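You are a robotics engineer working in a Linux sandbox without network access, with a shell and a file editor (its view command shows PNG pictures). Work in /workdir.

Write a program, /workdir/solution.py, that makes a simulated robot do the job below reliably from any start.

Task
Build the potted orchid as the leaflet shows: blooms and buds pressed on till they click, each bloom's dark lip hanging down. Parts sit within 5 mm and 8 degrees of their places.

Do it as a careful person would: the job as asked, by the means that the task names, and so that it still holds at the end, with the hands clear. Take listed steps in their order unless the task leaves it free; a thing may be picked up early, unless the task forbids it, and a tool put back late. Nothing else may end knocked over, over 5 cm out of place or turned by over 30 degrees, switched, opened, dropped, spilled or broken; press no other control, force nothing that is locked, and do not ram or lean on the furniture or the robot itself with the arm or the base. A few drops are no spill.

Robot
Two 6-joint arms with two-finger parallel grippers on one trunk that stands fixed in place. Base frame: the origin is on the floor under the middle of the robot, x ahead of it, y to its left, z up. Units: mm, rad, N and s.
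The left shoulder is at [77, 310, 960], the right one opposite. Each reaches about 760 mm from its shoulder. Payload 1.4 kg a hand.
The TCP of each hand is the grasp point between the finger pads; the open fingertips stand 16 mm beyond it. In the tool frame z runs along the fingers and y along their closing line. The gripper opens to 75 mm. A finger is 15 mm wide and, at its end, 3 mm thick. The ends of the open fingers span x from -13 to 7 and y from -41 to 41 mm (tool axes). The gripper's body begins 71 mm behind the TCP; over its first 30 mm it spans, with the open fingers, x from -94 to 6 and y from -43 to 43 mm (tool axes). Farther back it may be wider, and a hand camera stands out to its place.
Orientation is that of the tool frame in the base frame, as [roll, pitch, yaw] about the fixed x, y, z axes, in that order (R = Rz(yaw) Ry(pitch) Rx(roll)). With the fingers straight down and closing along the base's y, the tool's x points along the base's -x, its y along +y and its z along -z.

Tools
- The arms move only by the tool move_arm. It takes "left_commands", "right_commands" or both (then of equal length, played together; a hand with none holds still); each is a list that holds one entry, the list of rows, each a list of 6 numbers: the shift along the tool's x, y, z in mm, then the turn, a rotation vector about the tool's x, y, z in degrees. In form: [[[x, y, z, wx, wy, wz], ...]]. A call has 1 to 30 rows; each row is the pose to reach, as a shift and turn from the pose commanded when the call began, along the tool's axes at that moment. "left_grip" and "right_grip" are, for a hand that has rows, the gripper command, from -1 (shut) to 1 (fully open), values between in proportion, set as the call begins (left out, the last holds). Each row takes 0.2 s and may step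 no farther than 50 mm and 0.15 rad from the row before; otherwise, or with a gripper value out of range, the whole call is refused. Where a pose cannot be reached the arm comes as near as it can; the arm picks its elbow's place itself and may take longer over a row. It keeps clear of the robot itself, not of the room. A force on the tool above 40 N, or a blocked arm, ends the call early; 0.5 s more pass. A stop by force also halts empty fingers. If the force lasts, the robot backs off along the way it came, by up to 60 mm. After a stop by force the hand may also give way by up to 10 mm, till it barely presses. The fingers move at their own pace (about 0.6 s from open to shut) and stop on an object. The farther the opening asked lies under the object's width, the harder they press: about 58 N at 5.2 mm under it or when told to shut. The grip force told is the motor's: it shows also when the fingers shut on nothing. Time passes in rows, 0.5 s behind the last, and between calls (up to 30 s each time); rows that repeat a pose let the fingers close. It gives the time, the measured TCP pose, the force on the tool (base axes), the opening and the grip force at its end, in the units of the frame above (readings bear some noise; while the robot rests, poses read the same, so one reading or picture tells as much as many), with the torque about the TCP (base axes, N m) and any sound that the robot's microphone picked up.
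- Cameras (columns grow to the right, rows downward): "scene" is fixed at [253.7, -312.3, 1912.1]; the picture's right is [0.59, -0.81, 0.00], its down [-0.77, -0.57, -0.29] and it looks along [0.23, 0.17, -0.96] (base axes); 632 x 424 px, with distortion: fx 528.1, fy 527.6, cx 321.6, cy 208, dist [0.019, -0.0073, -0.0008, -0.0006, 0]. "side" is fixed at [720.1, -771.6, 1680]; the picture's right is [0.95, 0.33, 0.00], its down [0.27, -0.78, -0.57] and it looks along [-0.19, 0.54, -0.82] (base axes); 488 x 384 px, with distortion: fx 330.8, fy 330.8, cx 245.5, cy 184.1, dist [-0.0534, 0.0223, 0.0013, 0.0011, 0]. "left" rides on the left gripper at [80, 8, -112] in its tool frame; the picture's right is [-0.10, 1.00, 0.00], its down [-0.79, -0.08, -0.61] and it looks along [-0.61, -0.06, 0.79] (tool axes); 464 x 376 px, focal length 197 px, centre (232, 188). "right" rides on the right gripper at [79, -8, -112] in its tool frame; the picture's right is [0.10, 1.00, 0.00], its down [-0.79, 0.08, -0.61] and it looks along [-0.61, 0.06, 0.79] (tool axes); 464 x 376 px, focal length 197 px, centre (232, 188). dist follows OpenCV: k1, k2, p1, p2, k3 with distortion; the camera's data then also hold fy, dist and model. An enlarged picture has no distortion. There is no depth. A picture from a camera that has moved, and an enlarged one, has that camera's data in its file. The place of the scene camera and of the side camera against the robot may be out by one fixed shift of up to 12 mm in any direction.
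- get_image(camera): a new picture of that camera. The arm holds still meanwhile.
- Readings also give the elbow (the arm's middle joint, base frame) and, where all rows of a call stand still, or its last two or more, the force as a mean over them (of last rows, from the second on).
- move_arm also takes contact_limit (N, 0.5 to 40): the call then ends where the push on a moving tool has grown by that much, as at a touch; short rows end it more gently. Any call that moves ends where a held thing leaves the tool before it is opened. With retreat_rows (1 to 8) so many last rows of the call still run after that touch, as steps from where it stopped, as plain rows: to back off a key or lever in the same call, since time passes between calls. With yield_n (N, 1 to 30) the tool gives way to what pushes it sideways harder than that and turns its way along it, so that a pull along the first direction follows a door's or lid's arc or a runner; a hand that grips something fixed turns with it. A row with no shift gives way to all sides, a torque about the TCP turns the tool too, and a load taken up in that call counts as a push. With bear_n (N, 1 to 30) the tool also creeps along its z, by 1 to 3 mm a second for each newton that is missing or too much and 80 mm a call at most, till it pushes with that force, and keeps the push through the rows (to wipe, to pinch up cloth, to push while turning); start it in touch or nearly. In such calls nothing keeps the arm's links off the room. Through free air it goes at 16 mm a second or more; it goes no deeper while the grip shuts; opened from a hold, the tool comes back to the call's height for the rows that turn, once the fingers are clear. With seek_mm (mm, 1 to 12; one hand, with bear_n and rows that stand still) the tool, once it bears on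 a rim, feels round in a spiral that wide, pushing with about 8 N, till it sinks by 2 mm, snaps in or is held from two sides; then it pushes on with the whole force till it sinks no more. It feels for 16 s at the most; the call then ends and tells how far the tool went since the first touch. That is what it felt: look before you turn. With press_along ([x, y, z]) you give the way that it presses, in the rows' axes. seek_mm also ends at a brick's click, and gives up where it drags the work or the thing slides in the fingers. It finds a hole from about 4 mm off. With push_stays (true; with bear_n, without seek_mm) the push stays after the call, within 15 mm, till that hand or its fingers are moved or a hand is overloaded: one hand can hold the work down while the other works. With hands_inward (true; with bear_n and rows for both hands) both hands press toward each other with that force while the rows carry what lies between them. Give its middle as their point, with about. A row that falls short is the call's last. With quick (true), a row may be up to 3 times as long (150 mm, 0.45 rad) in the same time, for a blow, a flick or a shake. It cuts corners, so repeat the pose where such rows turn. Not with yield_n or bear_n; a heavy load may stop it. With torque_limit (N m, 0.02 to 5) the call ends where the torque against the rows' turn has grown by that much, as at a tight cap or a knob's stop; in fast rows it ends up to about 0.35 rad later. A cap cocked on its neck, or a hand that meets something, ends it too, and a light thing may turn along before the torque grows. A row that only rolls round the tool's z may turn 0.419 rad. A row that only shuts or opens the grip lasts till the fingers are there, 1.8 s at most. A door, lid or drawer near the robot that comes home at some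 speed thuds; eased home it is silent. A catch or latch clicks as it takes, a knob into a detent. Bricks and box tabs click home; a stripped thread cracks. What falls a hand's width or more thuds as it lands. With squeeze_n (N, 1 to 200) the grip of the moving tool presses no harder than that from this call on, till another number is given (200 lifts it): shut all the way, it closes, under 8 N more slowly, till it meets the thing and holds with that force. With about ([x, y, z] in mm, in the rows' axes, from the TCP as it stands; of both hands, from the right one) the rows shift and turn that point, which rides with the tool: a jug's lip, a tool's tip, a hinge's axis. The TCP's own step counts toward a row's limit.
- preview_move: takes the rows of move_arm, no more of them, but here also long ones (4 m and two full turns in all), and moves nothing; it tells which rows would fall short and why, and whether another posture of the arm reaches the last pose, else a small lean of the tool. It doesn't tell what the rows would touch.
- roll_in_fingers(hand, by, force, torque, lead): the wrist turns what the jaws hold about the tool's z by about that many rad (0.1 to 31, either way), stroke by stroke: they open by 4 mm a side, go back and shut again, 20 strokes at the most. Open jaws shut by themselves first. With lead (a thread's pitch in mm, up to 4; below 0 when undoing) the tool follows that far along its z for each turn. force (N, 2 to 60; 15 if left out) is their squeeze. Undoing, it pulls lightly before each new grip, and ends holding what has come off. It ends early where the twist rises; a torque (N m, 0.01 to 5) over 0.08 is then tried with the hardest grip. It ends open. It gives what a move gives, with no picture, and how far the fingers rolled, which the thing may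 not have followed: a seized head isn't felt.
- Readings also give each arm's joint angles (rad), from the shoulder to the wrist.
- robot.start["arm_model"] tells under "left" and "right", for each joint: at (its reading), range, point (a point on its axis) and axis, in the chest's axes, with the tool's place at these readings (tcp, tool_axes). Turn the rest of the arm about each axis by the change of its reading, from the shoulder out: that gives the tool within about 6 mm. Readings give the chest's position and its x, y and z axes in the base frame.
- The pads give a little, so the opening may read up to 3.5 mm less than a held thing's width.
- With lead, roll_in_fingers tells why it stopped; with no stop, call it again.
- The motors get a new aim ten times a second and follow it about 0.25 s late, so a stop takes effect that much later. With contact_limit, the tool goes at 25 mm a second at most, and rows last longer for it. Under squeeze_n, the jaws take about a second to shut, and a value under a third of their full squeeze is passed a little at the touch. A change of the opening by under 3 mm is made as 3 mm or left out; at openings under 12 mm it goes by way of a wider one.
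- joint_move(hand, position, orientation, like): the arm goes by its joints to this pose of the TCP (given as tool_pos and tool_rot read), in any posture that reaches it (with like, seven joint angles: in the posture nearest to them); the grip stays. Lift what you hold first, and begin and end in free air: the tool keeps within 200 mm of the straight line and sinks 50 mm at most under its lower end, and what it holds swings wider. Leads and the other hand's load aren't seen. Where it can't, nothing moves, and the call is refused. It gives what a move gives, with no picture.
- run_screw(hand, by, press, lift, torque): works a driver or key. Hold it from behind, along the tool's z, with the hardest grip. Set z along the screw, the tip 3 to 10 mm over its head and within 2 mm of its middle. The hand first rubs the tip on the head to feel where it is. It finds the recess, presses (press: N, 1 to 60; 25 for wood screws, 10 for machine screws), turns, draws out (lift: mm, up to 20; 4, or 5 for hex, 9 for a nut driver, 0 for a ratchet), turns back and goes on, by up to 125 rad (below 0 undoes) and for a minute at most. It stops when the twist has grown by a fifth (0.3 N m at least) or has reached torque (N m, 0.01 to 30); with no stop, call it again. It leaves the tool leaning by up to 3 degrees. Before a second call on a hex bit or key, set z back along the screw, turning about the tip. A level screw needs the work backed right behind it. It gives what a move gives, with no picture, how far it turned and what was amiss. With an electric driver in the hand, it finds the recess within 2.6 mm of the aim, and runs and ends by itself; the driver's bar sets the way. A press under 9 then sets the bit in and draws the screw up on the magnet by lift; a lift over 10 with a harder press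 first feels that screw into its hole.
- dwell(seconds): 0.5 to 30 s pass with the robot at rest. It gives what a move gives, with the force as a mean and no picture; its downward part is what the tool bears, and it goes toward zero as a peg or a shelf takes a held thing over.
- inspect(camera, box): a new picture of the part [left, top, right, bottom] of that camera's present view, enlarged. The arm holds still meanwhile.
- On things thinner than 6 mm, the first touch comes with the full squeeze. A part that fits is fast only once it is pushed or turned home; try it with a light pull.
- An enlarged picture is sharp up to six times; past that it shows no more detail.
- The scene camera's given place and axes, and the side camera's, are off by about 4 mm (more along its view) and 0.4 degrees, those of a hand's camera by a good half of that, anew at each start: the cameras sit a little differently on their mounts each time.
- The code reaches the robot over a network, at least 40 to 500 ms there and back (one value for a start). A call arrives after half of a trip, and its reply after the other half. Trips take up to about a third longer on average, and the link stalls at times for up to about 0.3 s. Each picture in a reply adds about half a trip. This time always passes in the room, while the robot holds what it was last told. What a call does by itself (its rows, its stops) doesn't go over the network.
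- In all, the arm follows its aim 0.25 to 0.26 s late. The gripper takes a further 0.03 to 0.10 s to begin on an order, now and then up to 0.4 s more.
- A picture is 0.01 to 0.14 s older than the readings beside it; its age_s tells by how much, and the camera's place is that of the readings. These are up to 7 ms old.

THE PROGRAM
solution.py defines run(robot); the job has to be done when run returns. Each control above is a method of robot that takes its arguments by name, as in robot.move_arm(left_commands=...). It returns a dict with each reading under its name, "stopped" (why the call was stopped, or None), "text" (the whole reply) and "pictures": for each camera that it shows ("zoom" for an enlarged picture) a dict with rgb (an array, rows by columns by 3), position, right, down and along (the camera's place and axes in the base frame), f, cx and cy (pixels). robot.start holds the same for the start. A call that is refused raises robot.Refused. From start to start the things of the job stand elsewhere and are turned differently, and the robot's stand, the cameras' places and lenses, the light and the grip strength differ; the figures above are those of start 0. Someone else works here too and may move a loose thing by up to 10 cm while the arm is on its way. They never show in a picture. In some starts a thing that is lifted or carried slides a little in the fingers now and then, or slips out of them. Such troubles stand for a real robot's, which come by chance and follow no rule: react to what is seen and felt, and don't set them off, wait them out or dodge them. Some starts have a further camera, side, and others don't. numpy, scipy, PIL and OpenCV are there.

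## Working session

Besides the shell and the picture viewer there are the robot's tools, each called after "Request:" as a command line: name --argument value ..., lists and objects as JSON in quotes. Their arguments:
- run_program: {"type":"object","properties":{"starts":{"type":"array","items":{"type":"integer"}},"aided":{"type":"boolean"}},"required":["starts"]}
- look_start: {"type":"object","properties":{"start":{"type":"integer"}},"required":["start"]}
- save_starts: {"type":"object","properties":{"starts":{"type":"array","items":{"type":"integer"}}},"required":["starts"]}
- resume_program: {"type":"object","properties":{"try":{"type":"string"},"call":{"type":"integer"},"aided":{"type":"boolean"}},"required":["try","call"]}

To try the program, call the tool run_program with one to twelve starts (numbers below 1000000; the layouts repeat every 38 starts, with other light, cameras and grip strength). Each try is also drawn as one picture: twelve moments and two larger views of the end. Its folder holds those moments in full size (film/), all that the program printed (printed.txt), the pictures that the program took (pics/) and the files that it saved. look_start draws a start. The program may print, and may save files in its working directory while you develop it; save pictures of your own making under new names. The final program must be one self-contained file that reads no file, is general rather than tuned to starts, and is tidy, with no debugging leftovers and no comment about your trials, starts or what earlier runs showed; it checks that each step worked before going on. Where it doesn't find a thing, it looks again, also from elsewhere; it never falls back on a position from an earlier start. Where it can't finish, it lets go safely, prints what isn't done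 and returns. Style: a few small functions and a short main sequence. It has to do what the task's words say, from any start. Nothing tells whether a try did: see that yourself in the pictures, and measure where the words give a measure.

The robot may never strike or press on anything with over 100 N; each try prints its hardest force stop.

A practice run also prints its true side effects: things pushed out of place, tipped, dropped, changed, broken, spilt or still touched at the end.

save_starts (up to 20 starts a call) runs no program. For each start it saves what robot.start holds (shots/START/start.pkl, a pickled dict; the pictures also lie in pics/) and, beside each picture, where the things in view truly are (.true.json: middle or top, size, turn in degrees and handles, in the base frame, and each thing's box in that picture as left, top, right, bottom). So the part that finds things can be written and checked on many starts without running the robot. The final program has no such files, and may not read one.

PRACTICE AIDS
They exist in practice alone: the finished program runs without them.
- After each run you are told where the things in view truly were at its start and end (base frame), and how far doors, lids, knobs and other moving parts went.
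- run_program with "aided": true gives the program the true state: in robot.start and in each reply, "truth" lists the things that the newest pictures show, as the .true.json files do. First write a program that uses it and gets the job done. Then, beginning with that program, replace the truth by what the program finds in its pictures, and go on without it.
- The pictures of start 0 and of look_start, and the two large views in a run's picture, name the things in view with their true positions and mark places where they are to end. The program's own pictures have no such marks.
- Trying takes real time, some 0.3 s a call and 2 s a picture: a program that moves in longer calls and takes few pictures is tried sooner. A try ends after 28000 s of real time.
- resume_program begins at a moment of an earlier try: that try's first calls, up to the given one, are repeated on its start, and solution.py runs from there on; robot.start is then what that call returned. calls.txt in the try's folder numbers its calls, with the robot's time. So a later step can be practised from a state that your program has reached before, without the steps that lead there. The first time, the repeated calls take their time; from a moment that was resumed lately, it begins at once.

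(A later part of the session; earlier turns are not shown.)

```bash
cd /workdir; cat dev/src/e_arm.py dev/src/g_cell.py
```

```text
# ---------------------------------------------------------------- the arms

PLAY = np.array([[6.2, 5, 5, 9, 14, 11], [0, 2.1, 2.3, 8.5, 0, 0]]) / 1000  # how far friction leaves each joint behind, and more for each N m
SAG = np.array([[0, 2, 0, 0, 0, 0], [0, -0.6, -0.7, 0, 0, 0]]) / 1000  # how far each joint has to be aimed off, and more for each N m
LEVER = np.array([500, 500, 400, 250, 200, 100])  # mm of travel for each radian of a joint
STIFFNESS = np.array([80, 80, 80, 10, 10, 10]) * 1000.0  # N mm for each radian that a joint is held off its aim
PRESSED = 22.0  # N from which a force reading is more than the joints' friction
FULL_WIDTH, LINK = 75.0, 44.0  # the fingers' widest opening, and the radius of the links


def finger_balls():
    """Balls (x, y, z, radius) that hold the finger whose inner face is at y = 0."""
    balls = []
    for z, r in (13.5, 2), (10, 2.2), (6, 2.5), (2, 2.8), (-3, 3), (-9, 3.4), (-16, 4.5), (-25, 6.5), (-36, 9), (-50, 12), (-62, 14):
        low, high, inner = (np.interp(-z, -FINGER[:, 0], FINGER[:, i]) for i in (1, 2, 3))
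        n = int((high - low - 2 * r) / (1.7 * r)) + 2
        balls += [(x, inner + r - 0.3, z, r + max(-z - 12, 0) / 15) for x in np.linspace(low + r, high - r, n)]
    return np.array(balls)


FINGER_BALLS = finger_balls()
BODY_BALLS = np.array([(x, y, -80, 11) for x in np.linspace(-85, -3, 7) for y in np.linspace(-35, 35, 6)]
                      + [(x, y, -96, 18) for x in np.linspace(-78, -10, 4) for y in (-30, 0, 30)]
                      + [(-44, 0, z, 38) for z in (-125, -150, -180)] + [(88, y, -122, 17) for y in (-8, 8)]
                      + [(x, 0, -126, 16) for x in (5, 32, 59)])


def hand_balls(widths):
    """For each opening, balls that hold the hand."""
    finger = FINGER_BALLS + np.multiply.outer(np.atleast_1d(widths), [[0, 0.5, 0, 0]])
    return np.concatenate([finger, finger * [1, -1, 1, 1], np.broadcast_to(BODY_BALLS, (len(finger), *BODY_BALLS.shape))], 1)


def carry(T, balls):
    """Balls moved by poses (n, 4, 4)."""
    points = apply(T, balls[..., :3])
    return np.concatenate([points, np.broadcast_to(balls[..., 3:], (*points.shape[:2], 1))], -1)


def between(A, B, share):
    """The pose that part of the way from A to B, on a straight line."""
    return A @ untwist(twist(inv(A) @ B) * share)


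def pivoted(axis, degrees):
    """A turn about the middle of the pads, in the tool frame."""
    return shift(z=9) @ turn(axis, degrees) @ shift(z=-9)


def thing_balls(model, T, radius=2.0):
    points = apply(T, model.skin(5))
    return np.c_[points, np.full(len(points), radius)]


class Trouble(Exception):
    """A step that didn't go as planned."""


class Arm:
    """One arm with its camera. Its poses and joint angles are the true ones, as far as they are calibrated."""

    def __init__(self, robot, side):
        self.robot, self.side = robot, side
        self.kin, self.nominal = Kinematics(robot.start, side), Kinematics(robot.start, side)
        self.offsets, self.backlash = np.zeros(6), 0.0
        self.trim, self.way = np.zeros(6), np.zeros(6)
        self.held, self.heard, self.adrift, self.setbacks, self.tried = None, "", False, [], []
        self.update(robot.start)
        self.goal, self.command = self.read, self.nominal.forward(self.read)
        self.mount = self.given_mount = inv(self.command) @ camera_of(robot.start["pictures"][side])

    def update(self, reply):
        self.angles = list(reply[self.side + "_joint angles"])
        T = self.nominal.forward(np.array(self.angles)[Kinematics.JOINTS])
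        self.read = self.nominal.inverse(pose(T[:3, :3], reply[self.side + "_tool_pos"]))[0][0]
        self.width, self.pressed = reply[self.side + "_width"], np.linalg.norm(reply[self.side + "_contact_force"]) > PRESSED
        self.heard += "".join(line for line in reply["text"].splitlines() if "heard" in line)

    @property
    def q(self):
        return self.read + self.offsets + self.backlash * self.way * np.eye(6)[0]

    @property
    def T(self):
        return self.kin.forward(self.q)

    @property
    def aim(self):
        return self.kin.forward(self.goal + self.offsets)

    @property
    def eye(self):
        return self.T @ self.mount

    @property
    def load(self):
        return self.held and thing_balls(self.held.model, self.held.local)

    def joints(self, T):
        qs, margin = self.kin.inverse(T)
        if margin.min() < 0.005:
            raise Trouble(f"a place is beyond the {self.side} arm's reach")
        return qs if T.ndim == 3 else qs[0]

    def balls(self, qs, width=None, load=None):
        """Balls (n, k, 4) that hold the hand, the links and a load (balls in the tool frame)."""
        T, p, axes = self.kin.chain(qs)
        elbow = 0.82 * p[:, 2] + 0.18 * p[:, 3] + 0.2 * np.cross(p[:, 3] - p[:, 2], axes[:, 2])
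        spans = ((p[:, 1], p[:, 2], (0.6, 0.8, 1)), (elbow, elbow + 28 * axes[:, 2], (-1, 1)), (elbow, p[:, 3], (0.2, 0.4, 0.6, 0.8, 1)),
                 (p[:, 3], p[:, 4], (0.5, 1)), (p[:, 4], p[:, 4] + 18 * axes[:, 4], (1,)))
        links = np.stack([np.c_[a + (b - a) * share, np.full(len(T), LINK)] for a, b, shares in spans for share in shares], 1)
        hand = carry(T, hand_balls(self.width if width is None else width))
        return np.concatenate([hand, links] + ([] if load is None else [carry(T, load)]), 1)

    def send(self, poses, **options):
        """Command poses, in as many rows and calls as that takes."""
        rows = []
        for T in poses:
            last = rows[-1] if rows else self.command
            n = int(max(np.array(gap(last, T)) / (46, 8))) + 1
            rows += [between(last, T, (i + 1) / n) for i in range(n)]
        for chunk in np.array_split(np.array(rows), -(-len(rows) // 30)):
            steps = [(twist(inv(self.command) @ T) * np.repeat([1, 180 / np.pi], 3)).tolist() for T in chunk]
            reply = self.robot.move_arm(**{self.side + "_commands": [steps]}, **options)
            self.update(reply)
            self.command = chunk[-1]
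            if reply["stopped"] or "out of reach" in reply["text"]:
                self.reset()
                raise Trouble(f"the {self.side} arm fell short: {reply['stopped'] or 'out of reach'}")

    def reset(self):
        """After a move that fell short, make the measured pose the commanded one."""
        self.goal, self.command, self.way, self.adrift = self.read, self.nominal.forward(self.read), np.zeros(6), True
        position, orientation = self.command[:3, 3].tolist(), Rotation.from_matrix(self.command[:3, :3]).as_euler("xyz").tolist()
        with contextlib.suppress(self.robot.Refused):
            self.update(self.robot.joint_move(hand=self.side, position=position, orientation=orientation, like=self.angles))
            self.adrift = False

    def bearing(self, qs):
        """The torques (N m) that the arm's own weight puts on its joints."""
        T, p, axes = self.kin.chain(qs)
        masses = (1.2, (p[:, 1] + p[:, 2]) / 2, 1), (1.0, (p[:, 2] + p[:, 3]) / 2, 2), (0.6, p[:, 4], 3), (0.8, T[:, :3, 3] - 130 * T[:, :3, 2], 5)
        return sum(0.0098 * kg * np.sum(np.cross(at[:, None] - p, -Z) * axes, 2) * (np.arange(6) <= last) for kg, at, last in masses)

    def follow(self, path, learn=0.0, ahead=0.0):
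        """Drive through joint angles, aiming past each by what friction holds back and by ahead; learn from where the arm ends."""
        if self.adrift:
            self.reset()
        aims, torques = [], self.bearing(path)
        plays, sags = PLAY[0] + PLAY[1] * np.abs(torques), SAG[0] + SAG[1] * torques + self.trim
        for q, play, sag, more in zip(path - self.offsets, plays, sags, np.broadcast_to(ahead, path.shape)):
            way = np.where(np.abs(q - self.goal) > 2e-4, np.sign(q - self.goal), self.way)
            if not aims and (way != self.way).any():
                aims.append(self.goal + sag + play * way)
            self.way, self.goal = way, q
            aims.append(q + more + sag + play * way - self.backlash * way * np.eye(6)[0])
        self.send(self.nominal.chain(aims + aims[-1:])[0])
        self.trim = np.clip(self.trim + learn * (path[-1] - self.q), -0.015, 0.015)

    def line(self, A, B, step):
        """Joint angles that lead straight from one pose to another."""
        n = int(max(np.array(gap(A, B)) / (step, step / 2))) + 1
        return self.joints(np.array([between(A, B, (i + 1) / n) for i in range(n)]))

    def straight(self, T, step=4.0):
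        self.follow(self.line(self.aim, T, step))

    def enter(self, T, way):
        """Go straight to a pose. If the tool falls short along the way there, press on, unless it has met something."""
        self.straight(T, 3.5)
        for _ in range(2):
            short = (T[:3, 3] - self.T[:3, 3]) @ way
            if short > 1.3 and not self.pressed:
                self.straight(shift(*way * min(short, 4)) @ self.aim)
        if self.pressed:
            self.relax()

    def back_off(self, mm):
        """Draw back along the fingers, as far as the joints allow."""
        qs, margin = self.kin.inverse(self.aim @ np.array([shift(z=-back) for back in np.linspace(0, mm, 7)]))
        self.follow(qs[:np.r_[margin[1:] > 0.005, False].argmin() + 1])

    def approach(self, T, back, tolerance, point, tries=4):
        """Come to a pose from a short way back, again and again until a point of the tool is that near across the way. Return the miss."""
        start, way = shift(*back) @ T, unit(back)
        path = self.line(start, T, 3.0)
        short = path[-1] - self.joints(start)
        path = path - np.outer(np.linspace(1, 0, len(path)), np.sign(short) * np.maximum(0.012 - np.abs(short), 0))
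        for attempt in range(tries):
            self.follow(np.r_[self.line(self.aim, self.kin.forward(path[0]), 8.0), path], 0.7 if attempt < 2 else 0.4)
            miss = apply(self.T, point) - apply(T, point)
            miss = np.linalg.norm(miss - way * (miss @ way) * 0.7)
            if miss < tolerance:
                break
        return miss

    def relax(self):
        """Stop pressing, and stay where the tool is."""
        self.goal, self.way = self.read, np.zeros(6)
        self.follow(self.q[None])

    def wiggle(self, T, way, radius, force=0.0):
        """Go to a pose while the wrist circles, which frees a held part that catches on the edge of its hole.

        A force is built up meanwhile, with which the part's origin presses on along that way; the circles grow with it.
        """
        i, (_, points, axes) = np.arange(1, 19), self.kin.chain(self.q)
        slopes = np.cross(axes[0], self.held.T[:3, 3] - points[0])
        levers = np.maximum(np.linalg.norm(np.cross(slopes[3:5], way), axis=1), 110)
        pushed = force * np.minimum(i / 8, 1)
        circle = (radius + 0.6 * pushed) * np.minimum(np.minimum(i, i[-1] - i) / 2.5, 1) * np.exp(2j * np.pi * i / 9)
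        path = np.linspace(self.goal + self.offsets, self.joints(T), len(i) + 1)[1:]
        path[:, 3:5] += np.c_[circle.real, circle.imag] / levers
        self.follow(path, ahead=np.outer(pushed, slopes @ way / STIFFNESS))
        if force:
            self.relax()

    def grip(self, width, force=200):
        """Open or shut the fingers, pressing no harder than that."""
        options = {self.side + "_grip": float(np.clip(2 * width / FULL_WIDTH - 1, -1, 1)), "squeeze_n": force}
        self.send([self.command], **options)
        for _ in range(6):
            before = self.width
            if width and abs(before - width) < 1.5:
                return
            self.send([self.command])
            if abs(self.width - before) < 0.3:
                return

    def slacken(self):
        """Keep hold, but as lightly as the fingers can."""
        for force in 4, 1:
            self.send([self.command] * 3, **{self.side + "_grip": -1, "squeeze_n": force})

    def take(self, thing):
        self.held = thing
        thing.attach(self)

    def let_go(self, opening, parent=None):
        self.held.attach(parent)
        self.held = None
        self.grip(opening)


# ---------------------------------------------------------------- the robot among the things

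PARKS = np.array([(-0.6, -0.9, 2.3, 1.1, 1.57, 0), (0.25, -0.9, 2.3, 1.1, 1.57, 0)])
DOWNWARD = np.array([turn(Z, yaw) @ turn(Y, -tilt) @ turn(Y, 180) @ turn(Z, roll)
                     for yaw in range(-120, 121, 15) for tilt in range(4, 110, 12) for roll in range(-90, 91, 30)])


class Cell:
    """Both arms, the cameras and what is known about the things."""

    def __init__(self, robot):
        self.robot, self.arms = robot, [Arm(robot, side) for side in SIDES]
        self.lenses = {name: robot.start["pictures"][name] for name in ("scene", *SIDES)}
        self.whites = {name: grey_of(picture["rgb"]) for name, picture in self.lenses.items()}
        self.scene, self.table, self.place, self.things, self.missed = camera_of(self.lenses["scene"]), None, None, [], []
        self.seated, self.done, self.fruitless, self.rng = {}, set(), [], np.random.default_rng(0)

    def all(self, kind):
        return [thing for thing in self.things if thing.kind == kind]

    def loose(self, kind):
        return [thing for thing in self.all(kind) if thing.loose]

    def one(self, kind):
        if not self.all(kind):
            raise Trouble(f"the {kind} isn't in sight")
        return self.all(kind)[0]

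    @property
    def pot(self):
        return self.one("pot")

    @property
    def plant(self):
        return [self.pot, *self.seated.values()]

    def forget(self, thing):
        """Give up a thing that isn't where it was, with all that sits on it."""
        for part in [t for t in self.things if t.parent is thing]:
            self.forget(part)
        self.things.remove(thing)
        self.seated = {seat: part for seat, part in self.seated.items() if part is not thing}
        self.done &= set(self.seated)

    def other(self, arm):
        return self.arms[arm is self.arms[0]]

    def nearer(self, point):
        return self.arms[int(point[1] < 0)]

    def space(self, without=(), more=(), **options):
        """The obstacles that no hand holds."""
        left_out = [arm.held for arm in self.arms] + list(without)
        return Space(self.table, [t for t in self.things if t not in left_out] + list(more), **options)

    def around(self, arm, margin=0.0):
        """The obstacles for an arm, among them the other arm."""
        other = self.other(arm)
        return self.space(balls=other.balls(other.q, load=other.load)[0], margin=margin)

    def go(self, arm, q, margin=0.0, yields=True):
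        """Travel to joint angles, around whatever is in the way; the other arm makes room if it may."""
        other = self.other(arm)
        yields = yields and not other.held
        if yields and Space(self.table, [], other.balls(other.q)[0]).clearance(arm.balls(q, load=arm.load), 60, False)[0] < 60:
            self.park(other)
        for overhang in 15, 300:
            space = self.around(arm, margin)
            out, back = way_out(arm, space, arm.q), way_out(arm, space, q)[::-1]
            route = find_route(arm, space, out[-1], back[0], overhang)
            if route is not None:
                arm.trim = np.zeros(6)
                return arm.follow(np.r_[out[1:], paced(route), back[1:]])
            if yields:
                self.park(other)
        raise Trouble(f"the {arm.side} arm has no free way")

    def park(self, arm, which=0):
        if travel(arm.q, PARKS[which]) > 80:
            self.go(arm, PARKS[which], yields=False)

    def photo(self, arm, point, radius, marks=()):
        """An enlarged view of a point's surroundings from an arm's camera, whose place is set right by marks: (model, pose) pairs."""
        lens, c = self.lenses[arm.side], apply(inv(arm.eye), point)
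        size = np.array(lens["rgb"].shape[1::-1])
        half = size / 2 * np.clip(2 * radius * lens["f"] / max(c[2], 1) / size[1], 1 / 6, 1)
        centre = np.clip(c[:2] / max(c[2], 1) * lens["f"] + [lens["cx"], lens["cy"]], half, size - half)
        picture = self.robot.inspect(camera=arm.side, box=np.round(np.r_[centre - half, centre + half]).astype(int).tolist())["pictures"]["zoom"]
        arm.read = arm.nominal.inverse(camera_of(picture) @ inv(arm.given_mount))[0][0]
        view, other = View(picture, self.whites[arm.side], arm.eye), self.other(arm)
        view.focus = point
        view.cover_balls(arm.balls(arm.q)[0] + [0, 0, 0, 0.7])
        view.hide(PALM, arm.T)
        if marks:
            view.camera = view.camera @ shift(*-sighted_shift(view, marks, 15))
        view.cover_balls(other.balls(other.q)[0] + [0, 0, 0, 1 if marks else 3])
        return view

    def shapes(self, thing):
        """The models and poses of a thing and of all that sits on it."""
        return [(thing.model, thing.T)] + [shape for part in self.things if part.parent is thing for shape in self.shapes(part)]

    def masked(self, view, thing):
        """A view with what other things hide of a thing left out."""
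        view = view.copy()
        if thing.kind == "pot":
            walls = apply(thing.T, MODELS["walls"].skin(2))
            view.cover(walls[(walls - thing.middle)[:, :2] @ unit((view.camera[:3, 3] - thing.middle)[:2]) > 25], 2)
        for other in self.things:
            near = np.linalg.norm(np.cross(other.middle - thing.middle, unit(thing.middle - view.camera[:3, 3])))
            if other is not thing and other.kind not in ("leaflet", "pad", "board") and near < thing.model.radius + other.model.radius + 10:
                view.cover(other.skin, other.model.spacing)
        return view

    def estimates(self, things, views, poses=None):
        """First guesses of the poses of things; how far off each may be depends on what holds it."""
        found = []
        for thing, T in zip(things, poses or [thing.T for thing in things]):
            base, middle = found[0] if found and thing.parent is things[0] else None, thing.model.middle
            if base:
                prior = leeway(thing.local, (0.8, 0.8, 3), (3, 3, 6))
            elif thing.kind == "pot":
                T = upright(T, 7)
                prior = leeway(T, (3, 3, 2), (0.1, 0.1, 2), SOIL * Z)
            elif isinstance(thing.parent, Arm):
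                prior = leeway(thing.local, (3, 2, 3), (3, 6, 3), apply(inv(thing.local), 9 * Z))
            elif thing.kind in STEMS and thing.parent:
                prior = leeway(T, 2.5, (1, 1, 4), STEMS[thing.kind][0])
            else:
                prior = leeway(T, 6, 7, middle)
            found.append(Estimate(thing.model, T, prior, [self.masked(view, thing) for view in views], base))
        return found

    def survey(self):
        """Look over the table with the scene camera, and add what isn't known yet, but not where close looks have twice found nothing."""
        height, width = self.lenses["scene"]["rgb"].shape[:2]
        boxes = [[round(k) for k in (i * width / 3, j * height / 3, (i + 1) * width / 3, (j + 1) * height / 3)] for j in range(3) for i in range(3)]
        view = View(mosaic([self.robot.inspect(camera="scene", box=b)["pictures"]["zoom"] for b in boxes]), self.whites["scene"], self.scene)
        for arm in self.arms:
            view.cover_balls(arm.balls(arm.q)[0] + [0, 0, 0, 8])
        if self.table is None:
            self.table, self.things = find_table(view), [find_leaflet(view)]
        for one, other in itertools.combinations(self.missed, 2):
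            if np.linalg.norm(one.middle - other.middle) < 15:
                view.hide(one.model, one.T, 3 * view.scale(one.middle))
        find_things(view, self.things, self.table)
        for pot in self.all("pot"):
            if pot.T[0, 0] < 0:
                pot.T = pot.T @ turn(Z, 180)

    def viewpoints(self, arm, point, ahead, space, room=ROOM):
        """Joint angles from which an arm has a point at that place in its tool frame, and the lines of sight."""
        poses = shift(*point) @ DOWNWARD @ shift(*-np.asarray(ahead, float))
        qs, margin = arm.kin.inverse(poses)
        poses, qs = poses[margin > 0.1], qs[margin > 0.1]
        eyes = (poses @ arm.mount)[:, :3, 3]
        free = (space.room(arm, poses, arm.width, arm.load, room) >= room) & past_robot(eyes, point)
        return qs[free], unit(point - eyes[free])


def solve_calibration(cell, sightings, fingers, seen):
    """The arms' errors and the pot's pose that best explain the pictures of the pot and of the fingers."""
    own_spread = np.r_[np.full(6, 0.04), 0.002, np.full(3, 1.6), np.full(3, 0.005), np.full(3, 12.0), np.full(3, 0.02)]
    spread = np.r_[own_spread, own_spread, 10, 10, 4, 0.003, 0.003, 0.01, 1, 1, 0.3, 0.001, 0.001, 0.005]

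    def adopt(p):
        for arm, own in zip(cell.arms, p[:38].reshape(2, 19)):
            arm.offsets, arm.backlash, arm.mount = own[:6], own[6], arm.given_mount @ untwist(own[7:13])
            arm.kin.range = arm.nominal.range + np.c_[own[:6].clip(0, None), own[:6].clip(None, 0)]
            foot = arm.kin.points[0]
            arm.kin.base = untwist(p[38:44]) @ shift(*foot) @ untwist(own[13:]) @ shift(*-foot)
        cell.pot.T = seen @ untwist(p[44:])

    def misses(p):
        adopt(p * spread)
        terms = [p]
        for arm in cell.arms:
            qs = [read + arm.offsets + arm.backlash * way * np.eye(6)[0] for read, way, _, _ in sightings[arm.side]]
            for T, (_, _, M, root) in zip(arm.kin.chain(qs)[0] if qs else (), sightings[arm.side]):
                terms.append(root @ twist(inv(T @ arm.mount @ M) @ cell.pot.T))
            terms += [root @ twist(inv(arm.mount @ M)) for M, root in fingers[arm.side]]
        return np.concatenate(terms)

    adopt(least_squares(misses, np.zeros(len(spread)), loss="soft_l1", f_scale=3, max_nfev=20).x * spread)


def in_camera(estimate):
    """An estimate's pose in its one camera's frame, and the root of its information matrix."""
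    return inv(estimate.views[0].camera) @ estimate.T, np.linalg.cholesky(inv(estimate.covariance)).T


def sight_pot(cell, arm, doubt):
    view, pot = cell.photo(arm, apply(cell.pot.T, SOIL * Z), 65 + doubt), cell.pot
    view.doubt = np.array([0.5, 0.5, 0.5, 0.0015, 0.0015, 0.0015])
    view = cell.masked(view, pot)
    T = slide(view, pot.model, pot.T, doubt, np.arange(-3, 4) * doubt / 30)
    found, = fit([Estimate(pot.model, T, leeway(T, 25, 6, SOIL * Z), [view])], (20, 14, 10, 6, 4, 3, 3))
    return [(arm.read, arm.way, *in_camera(found))] if found.share > 0.6 else []


def sight_fingers(cell, arm):
    """Pictures of an arm's own fingertips against a bare part of the table."""
    spots = box(cell.table[0, 0] + np.arange(100, 500, 40), np.linspace(cell.table[0, 1] + 70, cell.table[1, 1] - 70, 26), [TABLE])
    taken = cKDTree(np.concatenate([t.model.skin(12) @ t.T[:3, :3].T + t.T[:3, 3] for t in cell.things])[:, :2]).query(spots[:, :2])[0]
    for spot in spots[np.argsort(0.1 * np.linalg.norm(spots - arm.kin.points[0], axis=1) - np.minimum(taken, 120))]:
        qs, _ = cell.viewpoints(arm, spot, -arm.mount[:3, 3] * 1.2, cell.around(arm), 40)
        if len(qs):
            cell.go(arm, qs[travel(qs, arm.q).argmin()])
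            break
    found = []
    for width in (60, 25):
        arm.grip(width)
        view = cell.photo(arm, apply(arm.T, -5 * Z), 0.45 * width + 15)
        view.rgb, view.doubt = view.rgb / np.percentile(view.rgb, 90, axis=(0, 1)).astype(np.float32), view.doubt / 4
        view.depth[:] = FAR
        estimate, = fit([Estimate(gripper_model(arm.width), arm.T, leeway(arm.T, 4, 1), [view])], (24, 16, 10, 6, 4, 3))
        found += [in_camera(estimate)] if estimate.share > 0.6 else []
    return found


def calibrate(cell):
    """Find how far the arms and cameras are off their readings, by looking at the pot from many postures."""
    sightings, fingers, seen = {side: [] for side in SIDES}, {side: [] for side in SIDES}, cell.pot.T
    for arm in cell.arms:
        visited = [PARKS[0]]
        for i in range(14):
            known = len(sightings[arm.side])
            margin, ahead = (45, 240) if known < 3 else (15, (110, 200)[i % 2])
            qs, sights = cell.viewpoints(arm, apply(cell.pot.T, SOIL * Z), (15, 0, ahead), cell.around(arm, margin))
            qs = qs[sights[:, 2] < -0.55]
            if known < 8 and len(qs):
                novelty = np.linalg.norm((qs[:, None] - visited) * [3, 1.5, 1.5, 1.5, 1.5, 0.7], axis=2).min(1)
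                visited.append(qs[novelty.argmax() if known else np.abs(qs[:, 3:] - [0, 1.57, 0]).sum(1).argmin()])
                with contextlib.suppress(Trouble):
                    cell.go(arm, visited[-1], margin)
                    sightings[arm.side] += sight_pot(cell, arm, 70 if known < 2 else 40 if known < 4 else 12)
                    solve_calibration(cell, sightings, fingers, seen)
        if len(sightings[arm.side]) < 6:
            raise Trouble(f"the {arm.side} camera doesn't find the pot")
        fingers[arm.side] = sight_fingers(cell, arm)
        solve_calibration(cell, sightings, fingers, seen)
        cell.park(arm)
    error = (cell.pot.T - seen)[:2, 3]
    cell.scene, cell.table = shift(*error) @ cell.scene, cell.table + error
    for thing in cell.things:
        if thing is not cell.pot:
            thing.T = shift(*error) @ thing.T
```

```bash
cd /workdir; cat dev/hook.py dev/states.py dev/debug.py dev/common.py dev/f11.py dev/lg.sh
```

```text
DEPTH=[0]
def brief(a):
    if isinstance(a,Arm): return a.side
    if isinstance(a,Thing): return '%s@%s'%(a.kind,a.middle.round().astype(int))
    if isinstance(a,Seat): return '#%d %s'%(SEATS.index(a),a.kind)
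    if isinstance(a,(list,tuple)) and len(a)<4: return '['+','.join(filter(None,map(brief,a)))+']'
    if isinstance(a,(str,int,bool,np.integer,np.bool_)): return str(a)
    if isinstance(a,float): return '%.1f'%a
    if isinstance(a,np.ndarray) and a.shape==(4,4): return 'T%s'%a[:3,3].round()
    if isinstance(a,Station): return 'S%s'%a.poses[0,:3,3].round()
    return ''
def note(*a): print(' '*DEPTH[0]+'[%d|%d]'%(R[0].n,R[0].last['t']),*a)
def traced(name,result=False):
    f=globals()[name]
    @functools.wraps(f)
    def g(*a,**k):
        note(name,*filter(None,map(brief,a))); DEPTH[0]+=1; c=time.process_time()
        try:
            r=f(*a,**k)
            if result: note('->',brief(r),'cpu %.1f'%(time.process_time()-c))
            return r
        except Trouble as e:
            if not getattr(e,'told',0): note('TROUBLE',e); e.told=1
            raise
        finally: DEPTH[0]-=1
    globals()[name]=g
for _n in 'find_stray calibrate place_pot clear_away build_step review free_hands search sweep examine grasp check_hold lay_down move_aside drag_pot put_in regrip release hand_over ease_off rake lift'.split(): traced(_n)
for _n in 'choose_pot_place find_stopover find_meeting find_spare_place pinch check_seat watch comes_along'.split(): traced(_n,True)
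_refine=refine; LAST=[]
def refine(estimates):
    LAST.append(_refine(estimates)); return LAST[-1]
_locate=locate
def locate(cell,things,views,*more):
    before=[t.T for t in things]; name='f%04d'%R[0].n; st=record(cell,things,views); LAST.clear()
    ok=_locate(cell,things,views,*more); same=[e for e in LAST if len(e)==len(things)]
    last=same[-1] if len(things)>1 else next((e for e in same[::-1] if np.allclose(e[0].T,things[0].T)),same[0])
    save_fit(last,name); st['ok']=ok; st['after']=[t.T for t in things]
    note('locate',ok,*['%s %.2f %s'%(t.kind,e.share,rel(b,t.T).round(1)) for t,e,b in zip(things,last,before)])
    return ok
_offset=Seat.offset
def _off(s,thing,base):
    r=_offset(s,thing,base); note('   offset %.1f %.1f %.1fdeg'%r,rel(base.T@s.T,thing.T).round(1)); return r
Seat.offset=_off
_grip=Arm.grip
def _g(s,width,force=200):
    _grip(s,width,force)
    if not width: note('shut',s.side,force,'N width',s.width)
Arm.grip=_g
def _moved(name):
    f=getattr(Arm,name)
    def g(s,T,*a,**k):
        r=f(s,T,*a,**k); note(name,s.side,a[2:3] if name=='wiggle' else '','miss',(s.T[:3,3]-T[:3,3]).round(1),'%.1fdeg'%gap(s.T,T)[1],'F',R[0].last[s.side+'_contact_force']); return r
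    setattr(Arm,name,g)
for _n in 'approach wiggle enter'.split(): _moved(_n)
_take=Arm.take
def _t(s,thing):
    _take(s,thing); note('take',s.side,thing.kind,'tcp in thing',inv(thing.local)[:3,3].round(1),'z',inv(thing.local)[:3,2],'y',inv(thing.local)[:3,1],'tilt %.0f'%angle(s.T[:3,2],-Z))
Arm.take=_t
_attempt=attempt
def attempt(cell,step,*details,**k):
    CELL[0]=cell; checkpoint(cell,'c_'+step.__name__+''.join('%02d'%SEATS.index(d) for d in details)+'b'*os.path.exists('c_review.pkl'))
    return _attempt(cell,step,*details,**k)
CELL=[None]
def guarded(f,*a):
    try: f(*a)
    except Exception: print(traceback.format_exc()); say(traceback.format_exc()[-600:])
    say('done',len(CELL[0].done),'troubles',LIMIT['seen'],'calls',R[0].n,'t',R[0].last['t'],'pics',R[0].pics,'cpu',round(time.process_time()),'real',round(time.time()-T00))
_run=run
def run(robot): guarded(_run,Counted(robot))
LIMIT=dict(troubles=14,real=11000,seen=0)
_recover=free_hands
def free_hands(cell):
    LIMIT['seen']+=1
    if LIMIT['seen']>LIMIT['troubles']: checkpoint(cell,'c_end'); raise RuntimeError('too many troubles')
    _recover(cell)
_attempt2=attempt
def attempt(cell,step,*details,**k):
    if time.time()-T00>LIMIT['real']: checkpoint(cell,'c_end'); raise RuntimeError('time')
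    return _attempt2(cell,step,*details,**k)
TRACE=[]
_send=Arm.send
def _s(s,poses,**k):
    try: _send(s,poses,**k)
    finally: TRACE.append((R[0].n,s.side,s.nominal.inverse(np.array(poses))[0].astype(np.float32),s.read,s.width,R[0].last[s.side+'_contact_force']))
Arm.send=_s
_guarded=guarded
def guarded(f,*a):
    _guarded(f,*a); pickle.dump(TRACE,open('trace.pkl','wb')); pickle.dump(STATES,open('states.pkl','wb'))

# ---- record the inputs of every locate for offline tests
import sys
STATES=[]
_photo=Cell.photo
def _ph(s,arm,point,radius,marks=()):
    v=_photo(s,arm,point,radius,marks); v.call=R[0].n; v.side=arm and arm.side; v.qs=[(a.read.copy(),a.way.copy(),a.width) for a in s.arms]; return v
Cell.photo=_ph
def record(cell,things,views):
    up=lambda t: t.parent.side if isinstance(t.parent,Arm) else cell.things.index(t.parent) if t.parent in cell.things else None
    f=sys._getframe(); names=[]; seat=None
    while f:
        names.append(f.f_code.co_name); seat=seat or (f.f_locals.get('seat') if isinstance(f.f_locals.get('seat'),Seat) else None); f=f.f_back
    STATES.append(dict(n=R[0].n,things=[(t.kind,t.local.copy(),up(t),t.clicked) for t in cell.things],idx=[cell.things.index(t) for t in things],
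        views=[(v.call,v.side,v.doubt.copy(),v.qs) for v in views],arms=[(a.read.copy(),a.way.copy(),a.width) for a in cell.arms],seat=seat and SEATS.index(seat),
        seated={SEATS.index(s):cell.things.index(t) for s,t in cell.seated.items()},stack=[n for n in names if n not in('g','locate','record','look','guarded','attempt','run')]))
    return STATES[-1]


# ================= dev only
import pickle,time,json,os,traceback
from PIL import Image
np.set_printoptions(precision=2,suppress=True,linewidth=200)
say=print
def print(*a,**k):
    with open('log.txt','a') as f: say(*a,**k,file=f)
class Counted:
    def __init__(s,robot,n=0): s.r=robot; s.n=n; s.start=robot.start; s.Refused=robot.Refused; s.truth=robot.start.get('truth'); s.last=robot.start; s.pics=0; R[0]=s
    def __getattr__(s,name):
        def f(**k):
            r=getattr(s.r,name)(**k); s.n+=1; s.last=r if 't' in r and name!='inspect' else s.last; s.pics+=name=='inspect'
            if r.get('truth') and r['pictures']: s.truth=r['truth']
            for line in r['text'].split('\n'):
                if name!='inspect' and not line.startswith(('t:','left_','right_','chest')) and 'joints allow' not in line and 'stops so far' not in line and line.strip(): print('  [%d] TXT'%s.n,line[:200])
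            return r
        return f
R=[None]
class _P(pickle.Pickler):
    def persistent_id(s,o):
        if isinstance(o,type) and globals().get(o.__name__) is o and not o.__module__.startswith(('scipy','numpy','PIL')): return ('c',o.__name__)
        if isinstance(o,Counted): return ('r',0)
        if isinstance(o,Model):
            for k,m in MODELS.items():
                if m is o: return ('m',k)
        if isinstance(o,Seat): return ('s',SEATS.index(o))
def checkpoint(cell,name,extra=None):
    cell.extra=extra; cell.n=cell.robot.n; lenses=cell.lenses
    cell.lenses={k:dict(v,rgb=np.zeros((*v['rgb'].shape[:2],0),np.uint8)) for k,v in lenses.items()}
    with open(name+'.pkl','wb') as f: _P(f).dump(cell)
    cell.lenses=lenses
    print('CHECKPOINT',name,'call',cell.n,'t',round(cell.robot.last['t']),'pics',cell.robot.pics,'cpu',round(time.process_time()),'real',round(time.time()-T00))
T00=time.time()
def restore(path,robot=None):
    r=robot and Counted(robot)
    class U(pickle.Unpickler):
        def persistent_load(s,p): return globals()[p[1]] if p[0]=='c' else r if p[0]=='r' else MODELS[p[1]] if p[0]=='m' else SEATS[p[1]]
    cell=U(open(path,'rb')).load()
    if r: r.n=cell.n
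    return cell
def overlay(estimates,j):
    view=estimates[0].views[j]; img=np.clip(view.rgb*150,0,255).astype(np.uint8).copy()
    for e,col in zip(estimates,((255,255,0),(0,255,255),(255,0,0))):
        a,n,c=outline(e.views[j],e.model,e.T,4)
        for x,y in np.round(e.views[j].project(apply(e.T,a))).astype(int):
            if 0<=x<img.shape[1] and 0<=y<img.shape[0]: img[y,x]=col
    cv2.putText(img,' '.join('%.2f'%e.share for e in estimates),(3,14),0,0.5,(255,255,0),1)
    return img
def save_fit(estimates,name):
    ims=[overlay(estimates,j) for j in range(len(estimates[0].views))]; h=max(i.shape[0] for i in ims)
    Image.fromarray(np.concatenate([np.pad(i,((0,h-i.shape[0]),(0,0),(0,0))) for i in ims],1)).save(name+'.jpg',quality=85)
def rel(A,B): return twist(inv(A)@B)*[1,1,1,57.3,57.3,57.3]
def snap(cell,arm,point,radius,name):
    v=cell.photo(arm,point,radius); Image.fromarray(np.clip(v.rgb*150,0,255).astype(np.uint8)).save(name+'.jpg',quality=88); return v
import glob,pickle,json,sys,time
for f in sorted(glob.glob('/workdir/dev/src/*.py')): exec(compile(open(f).read(),f,'exec'))
exec(open('/workdir/dev/debug.py').read()); print=say
from PIL import Image
np.set_printoptions(precision=2,suppress=True,linewidth=200)
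def loadpic(path):
    p=json.load(open(path[:-4]+'.json')); p['rgb']=np.array(Image.open(path).convert('RGB')); return p
def draw(view,model,T,img=None,col=(255,255,0),up=1):
    if img is None: img=np.clip(view.rgb*170,0,255).astype(np.uint8).copy(); img=cv2.resize(img,None,fx=up,fy=up,interpolation=cv2.INTER_CUBIC)
    a,n,c=outline(view,model,T,3)
    if len(a):
      for p in view.project(apply(T,a)):
        x,y=np.round((p+.5)*up-.5).astype(int)
        if 0<=x<img.shape[1] and 0<=y<img.shape[0]: img[y,x]=col
    return img
def sheet(imgs,out,cols=4,scale=1):
    if scale!=1: imgs=[cv2.resize(i,None,fx=scale,fy=scale,interpolation=cv2.INTER_AREA) for i in imgs]
    h=max(i.shape[0] for i in imgs);w=max(i.shape[1] for i in imgs); rows=(len(imgs)+cols-1)//cols
    M=np.zeros((h*rows,w*cols,3),np.uint8)
    for k,i in enumerate(imgs): M[(k//cols)*h:(k//cols)*h+i.shape[0],(k%cols)*w:(k%cols)*w+i.shape[1]]=i
    Image.fromarray(M).save(out)
def label(img,t):
    cv2.putText(img,str(t),(3,14),cv2.FONT_HERSHEY_SIMPLEX,0.5,(255,255,0),1); return img
def greywhite(rgb):
    x=rgb.reshape(-1,3).astype(float); s=x.sum(1); k=(s>np.percentile(s,50))&((x.max(1)-x.min(1))<0.25*x.max(1))
    return np.median(x[k],0) if k.sum()>50 else np.full(3,130.)
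def bundle(make,params,obs,sig,rounds=(6,4,3,3),spreads=None,verbose=True):
    """obs: list of dict(views=[...],T=pose,spread=info,prior=pose). Refines shape params and the poses."""
    params=np.array(params,float); p0=params.copy(); n=len(params)
    for reach in rounds:
        cache={}
        def shape(arg):
            if arg not in cache:
                mk=make if arg is None else lambda p:make(p,arg)
                m=mk(params); cache[arg]=m,np.stack([(mk(params+np.eye(n)[k]*1e-3).vertices-m.vertices)/1e-3 for k in range(n)],-1)
            return cache[arg]
        H=np.diag(np.asarray(sig,float)**-2.0*np.ones(n)); g=H@(p0-params); R=[]
        for o in obs:
            m,dV=shape(o.get('arg'))
            o['T'],o['share'],_=fit(m,o['T'],o['views'],o['spread'],(reach,reach),o.get('prior'))
            T=o['T']; A=np.zeros((6+n,6+n)); A[:6,:6]=o['spread']; bb=np.zeros(6+n)
            if o.get('prior') is not None: bb[:6]=o['spread']@twist(inv(T)@o['prior'])
            for view in o['views']:
                a,b,t,normal,colour=outline(view,m,T,3.0)
                if len(a)<8: continue
                local=m.vertices[a]+(m.vertices[b]-m.vertices[a])*t[:,None]
                miss,clear=find_edges(view,view.project(apply(T,local)),normal,colour,reach)
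                M=inv(view.camera)@T; c=apply(M,local)
                slope=(np.c_[normal,-np.sum(normal*c[:,:2],1)/c[:,2]]*(view.f/c[:,2:]))@M[:3,:3]
                d=dV[a]+(dV[b]-dV[a])*t[:,None,None]
                Jm=np.c_[slope,np.cross(local,slope),np.einsum('nc,nck->nk',slope,d)]
                w=(clear>0.3)/(1+(miss/max(reach/2.5,1))**2)**2*0.25
                A+=Jm.T@(Jm*w[:,None]); bb+=Jm.T@(miss*w); R.append(np.abs(miss[clear>0.3]))
            S=A[6:,:6]@np.linalg.inv(A[:6,:6]); H+=A[6:,6:]-S@A[:6,6:]; g+=bb[6:]-S@bb[:6]
        params+=np.linalg.solve(H,g)
        if verbose: print('reach',reach,'median miss px',np.median(np.concatenate(R)).round(3),'share',np.mean([o['share'] for o in obs]).round(3))
    return params,np.sqrt(np.diag(np.linalg.inv(H)))
def run_pics(run):
    """call number -> path of the zoom picture"""
    calls=[int(l.split()[0]) for l in open(f'/workdir/runs/{run}/calls.txt') if l.split()[-1]=='inspect']
    files=sorted(glob.glob(f'/workdir/runs/{run}/pics/*_zoom.png'),key=lambda f:int(f.split('/')[-1].split('_')[0]))
    return dict(zip(calls,files))
class Replay:
    """the recorded locate calls of one step"""
    def __init__(s,run,k):
        s.run=run; s.cell=restore(f'/workdir/runs/{run}/c_build_step{max(k,0):02d}.pkl'); s.pics=run_pics(run)
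        p=f'/workdir/runs/{run}/states{k:02d}.pkl'
        s.states=pickle.load(open(p,'rb')) if os.path.exists(p) else [x for x in pickle.load(open(f'/workdir/runs/{run}/states.pkl','rb')) if k<0 or x['seat']==k]
        s.cell.robot=s; s.cell.missed=[]
        for a in s.cell.arms: a.__dict__.update({k:v for k,v in dict(drift=np.eye(4)).items() if k not in a.__dict__})
    def inspect(s,camera,box): return dict(pictures=dict(zoom=loadpic(s.pics[s.call])))
    def set_things(s,st):
        c=s.cell; c.things=[Thing(k,T.copy()) for k,T,_,_ in st['things']]
        for a in c.arms: a.held=None
        for t,(k,T,up,cl) in zip(c.things,st['things']):
            t.clicked=cl
            if isinstance(up,str): t.parent=c.arms[SIDES.index(up)]; t.parent.held=t
            elif up is not None: t.parent=c.things[up]
        c.seated={SEATS[a]:c.things[b] for a,b in st['seated'].items()}
    def set_arms(s,qs):
        for a,(read,way,width) in zip(s.cell.arms,qs): a.read,a.way,a.width=read,way,width
    def views(s,st):
        out=[]
        for call,side,doubt,qs in st['views']:
            s.set_arms(qs); s.call=call; arm=s.cell.arms[SIDES.index(side)]
            v=s.cell.photo(arm,arm.T[:3,3],50); v.doubt=doubt.copy(); out.append(v)
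        s.set_arms(st['arms']); return out
    def load(s,st):
        s.set_things(st); v=s.views(st); return [s.cell.things[i] for i in st['idx']],v
def ov(estimates,h=300,txt=''):
    ims=[overlay(estimates,j) for j in range(len(estimates[0].views))]
    im=np.concatenate([cv2.resize(i,(i.shape[1]*h//i.shape[0],h),interpolation=cv2.INTER_AREA) for i in ims],1)
    cv2.putText(im,txt,(3,h-6),0,0.5,(255,255,255),1); return im
"""Planner dry run: python dev/f11.py starts"""
exec(open('/workdir/dev/off.py').read())
def tag(t): return '%s(%.0f,%.0f)'%(t.kind.split()[0][0]+t.kind.split()[-1][:2],*t.middle[:2])
def move_aside(cell,thing,st):
    if st is None:
        if best_grasp(cell,thing,None)[0]<np.inf: print('[nostopover %s]'%tag(thing),end=' '); return False
        if not (w:=choose_rake(cell,thing)): print('[stuck %s]'%tag(thing),end=' '); return False
        arm,P,s=w; print('[rake %s %s t%.0f]'%(tag(thing),arm.side[0],angle(P[:3,2],-Z)),end=' '); thing.T=shift(*s*0.8)@thing.T; return True
    c,arm,k=best_grasp(cell,thing,st)
    print('[%s %s%.1f>%.0f,%.0f]'%(tag(thing),arm.side[0],c,*apply(st.poses[0],thing.model.middle)[:2]),end=' '); thing.T=st.poses[0]; return True
def pick_up(cell,thing,goal,relayed):
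    c,arm,k=best_grasp(cell,thing,goal,relayed=relayed); g=grasps_of(thing.kind)
    if c==np.inf: print('!lost',end=''); return None
    arm.held=thing; thing.parent=arm; thing.local=inv(g.T[k]); arm.width=g.width[k]; print('%s%.1f'%(arm.side[0],c),end=''); return arm
def hand_over(cell,arm,goal):
    try: T,k2=find_meeting(cell,arm,goal); print('{a%.0f}'%angle(inv(arm.held.local)[:3,2],grasps_of(arm.held.kind).T[k2][:3,2]),end='')
    except Trouble: print('!!meet',end='')
    return arm
for n in map(int,sys.argv[1:]):
    cell=offline(n); t0=time.time()
    if cell.pot.T[0,0]<0: cell.pot.T=cell.pot.T@turn(Z,180)
    place=cell.place=cached_place(cell,n); track=pot_track(cell.pot.T,place)
    shoved=[r for r in cell.all("rack") if (ground([r],track)>TABLE).any()]; track=np.concatenate([track]+[p[ground(shoved,p)==TABLE] for p in (r.skin-SHOVE*X for r in shoved)]); print('shove'*len(shoved),'START',n,cell.pot.T[:2,3].round(),place[:2,3].round(),end=' ')
    for tr in track,np.zeros((0,3)):
      try: clear_away(cell,tr)
      except Trouble as e: print('!!',e,end=' ')
      cell.pot.T=place; print('|',end=' ')
      for r in shoved if len(tr) else ():
        for t in cell.things:
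            if t.loose and ground([r],t.T[None,:3,3])[0]>TABLE: t.T=shift(-35)@t.T
        r.T=shift(-35)@r.T
    for seat in (SEATS[1::-1] if place[1,3]>0 else SEATS[:2])+SEATS[2:]:
        goal=seat_station(cell,seat,[x for x in cell.things if x.parent or x.kind=='pot'])
        loose=[x for x in cell.all(seat.kind) if x.loose]
        if not loose: continue
        print(' %d%s:'%(SEATS.index(seat),'*'*(seat.base!='pot' and not goal.pinches)),end='')
        try: arm=fetch(cell,seat.kind,goal); thing=arm.held; arm.held=None; arm.width=75
        except Trouble as e: print('!!',e,end=' '); thing=loose[0]
        thing.parent=cell.all(seat.base)[0]; thing.local=seat.T
    print(' time %.0f'%(time.time()-t0),flush=True)
#!/bin/bash
# compact log: dev/lg.sh RUN_DIR [from-regex]
awk -v pat="${2:-.}" '$0~pat{f=1} f' /workdir/runs/$1/log.txt | sed 's/^ *//' | awk '
/offset/{printf "(%s %s %s) ", $3,$4,$5; next}
/ approach (left|right)/{printf "A "; next}
/wiggle/{f=$4; gsub(/[(),]|np.float64/,"",f); printf "W%s ", (f+0>0?f+0:""); next}
/ enter /{printf "E "; next}
/locate True/{next}
/check_hold|release|watch|-> True|-> T\[|-> S\[|choose_pot|find_stop| grasp |check_seat|-> \[[0-9-]/{next}
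/ shut /{printf "shut%s=%s ",$4,$7; next}
/ take /{sub(/tcp in thing/,""); printf "%s ",$0; next}
/CHECKPOINT/{printf "\n# %s call %s t %s real %s", $2,$4,$6,$12; next}
/build_step #|Traceback|  File|^File|\^\^|~~/{next}
/TXT/{printf "<%s %s %s %s> ",$3,$4,$5,$6; next}
/examine|put_in/{printf "%s %s %s ",$1,$2,$3; next}
{printf "\n%s ", substr($0,1,140)}'; echo
```

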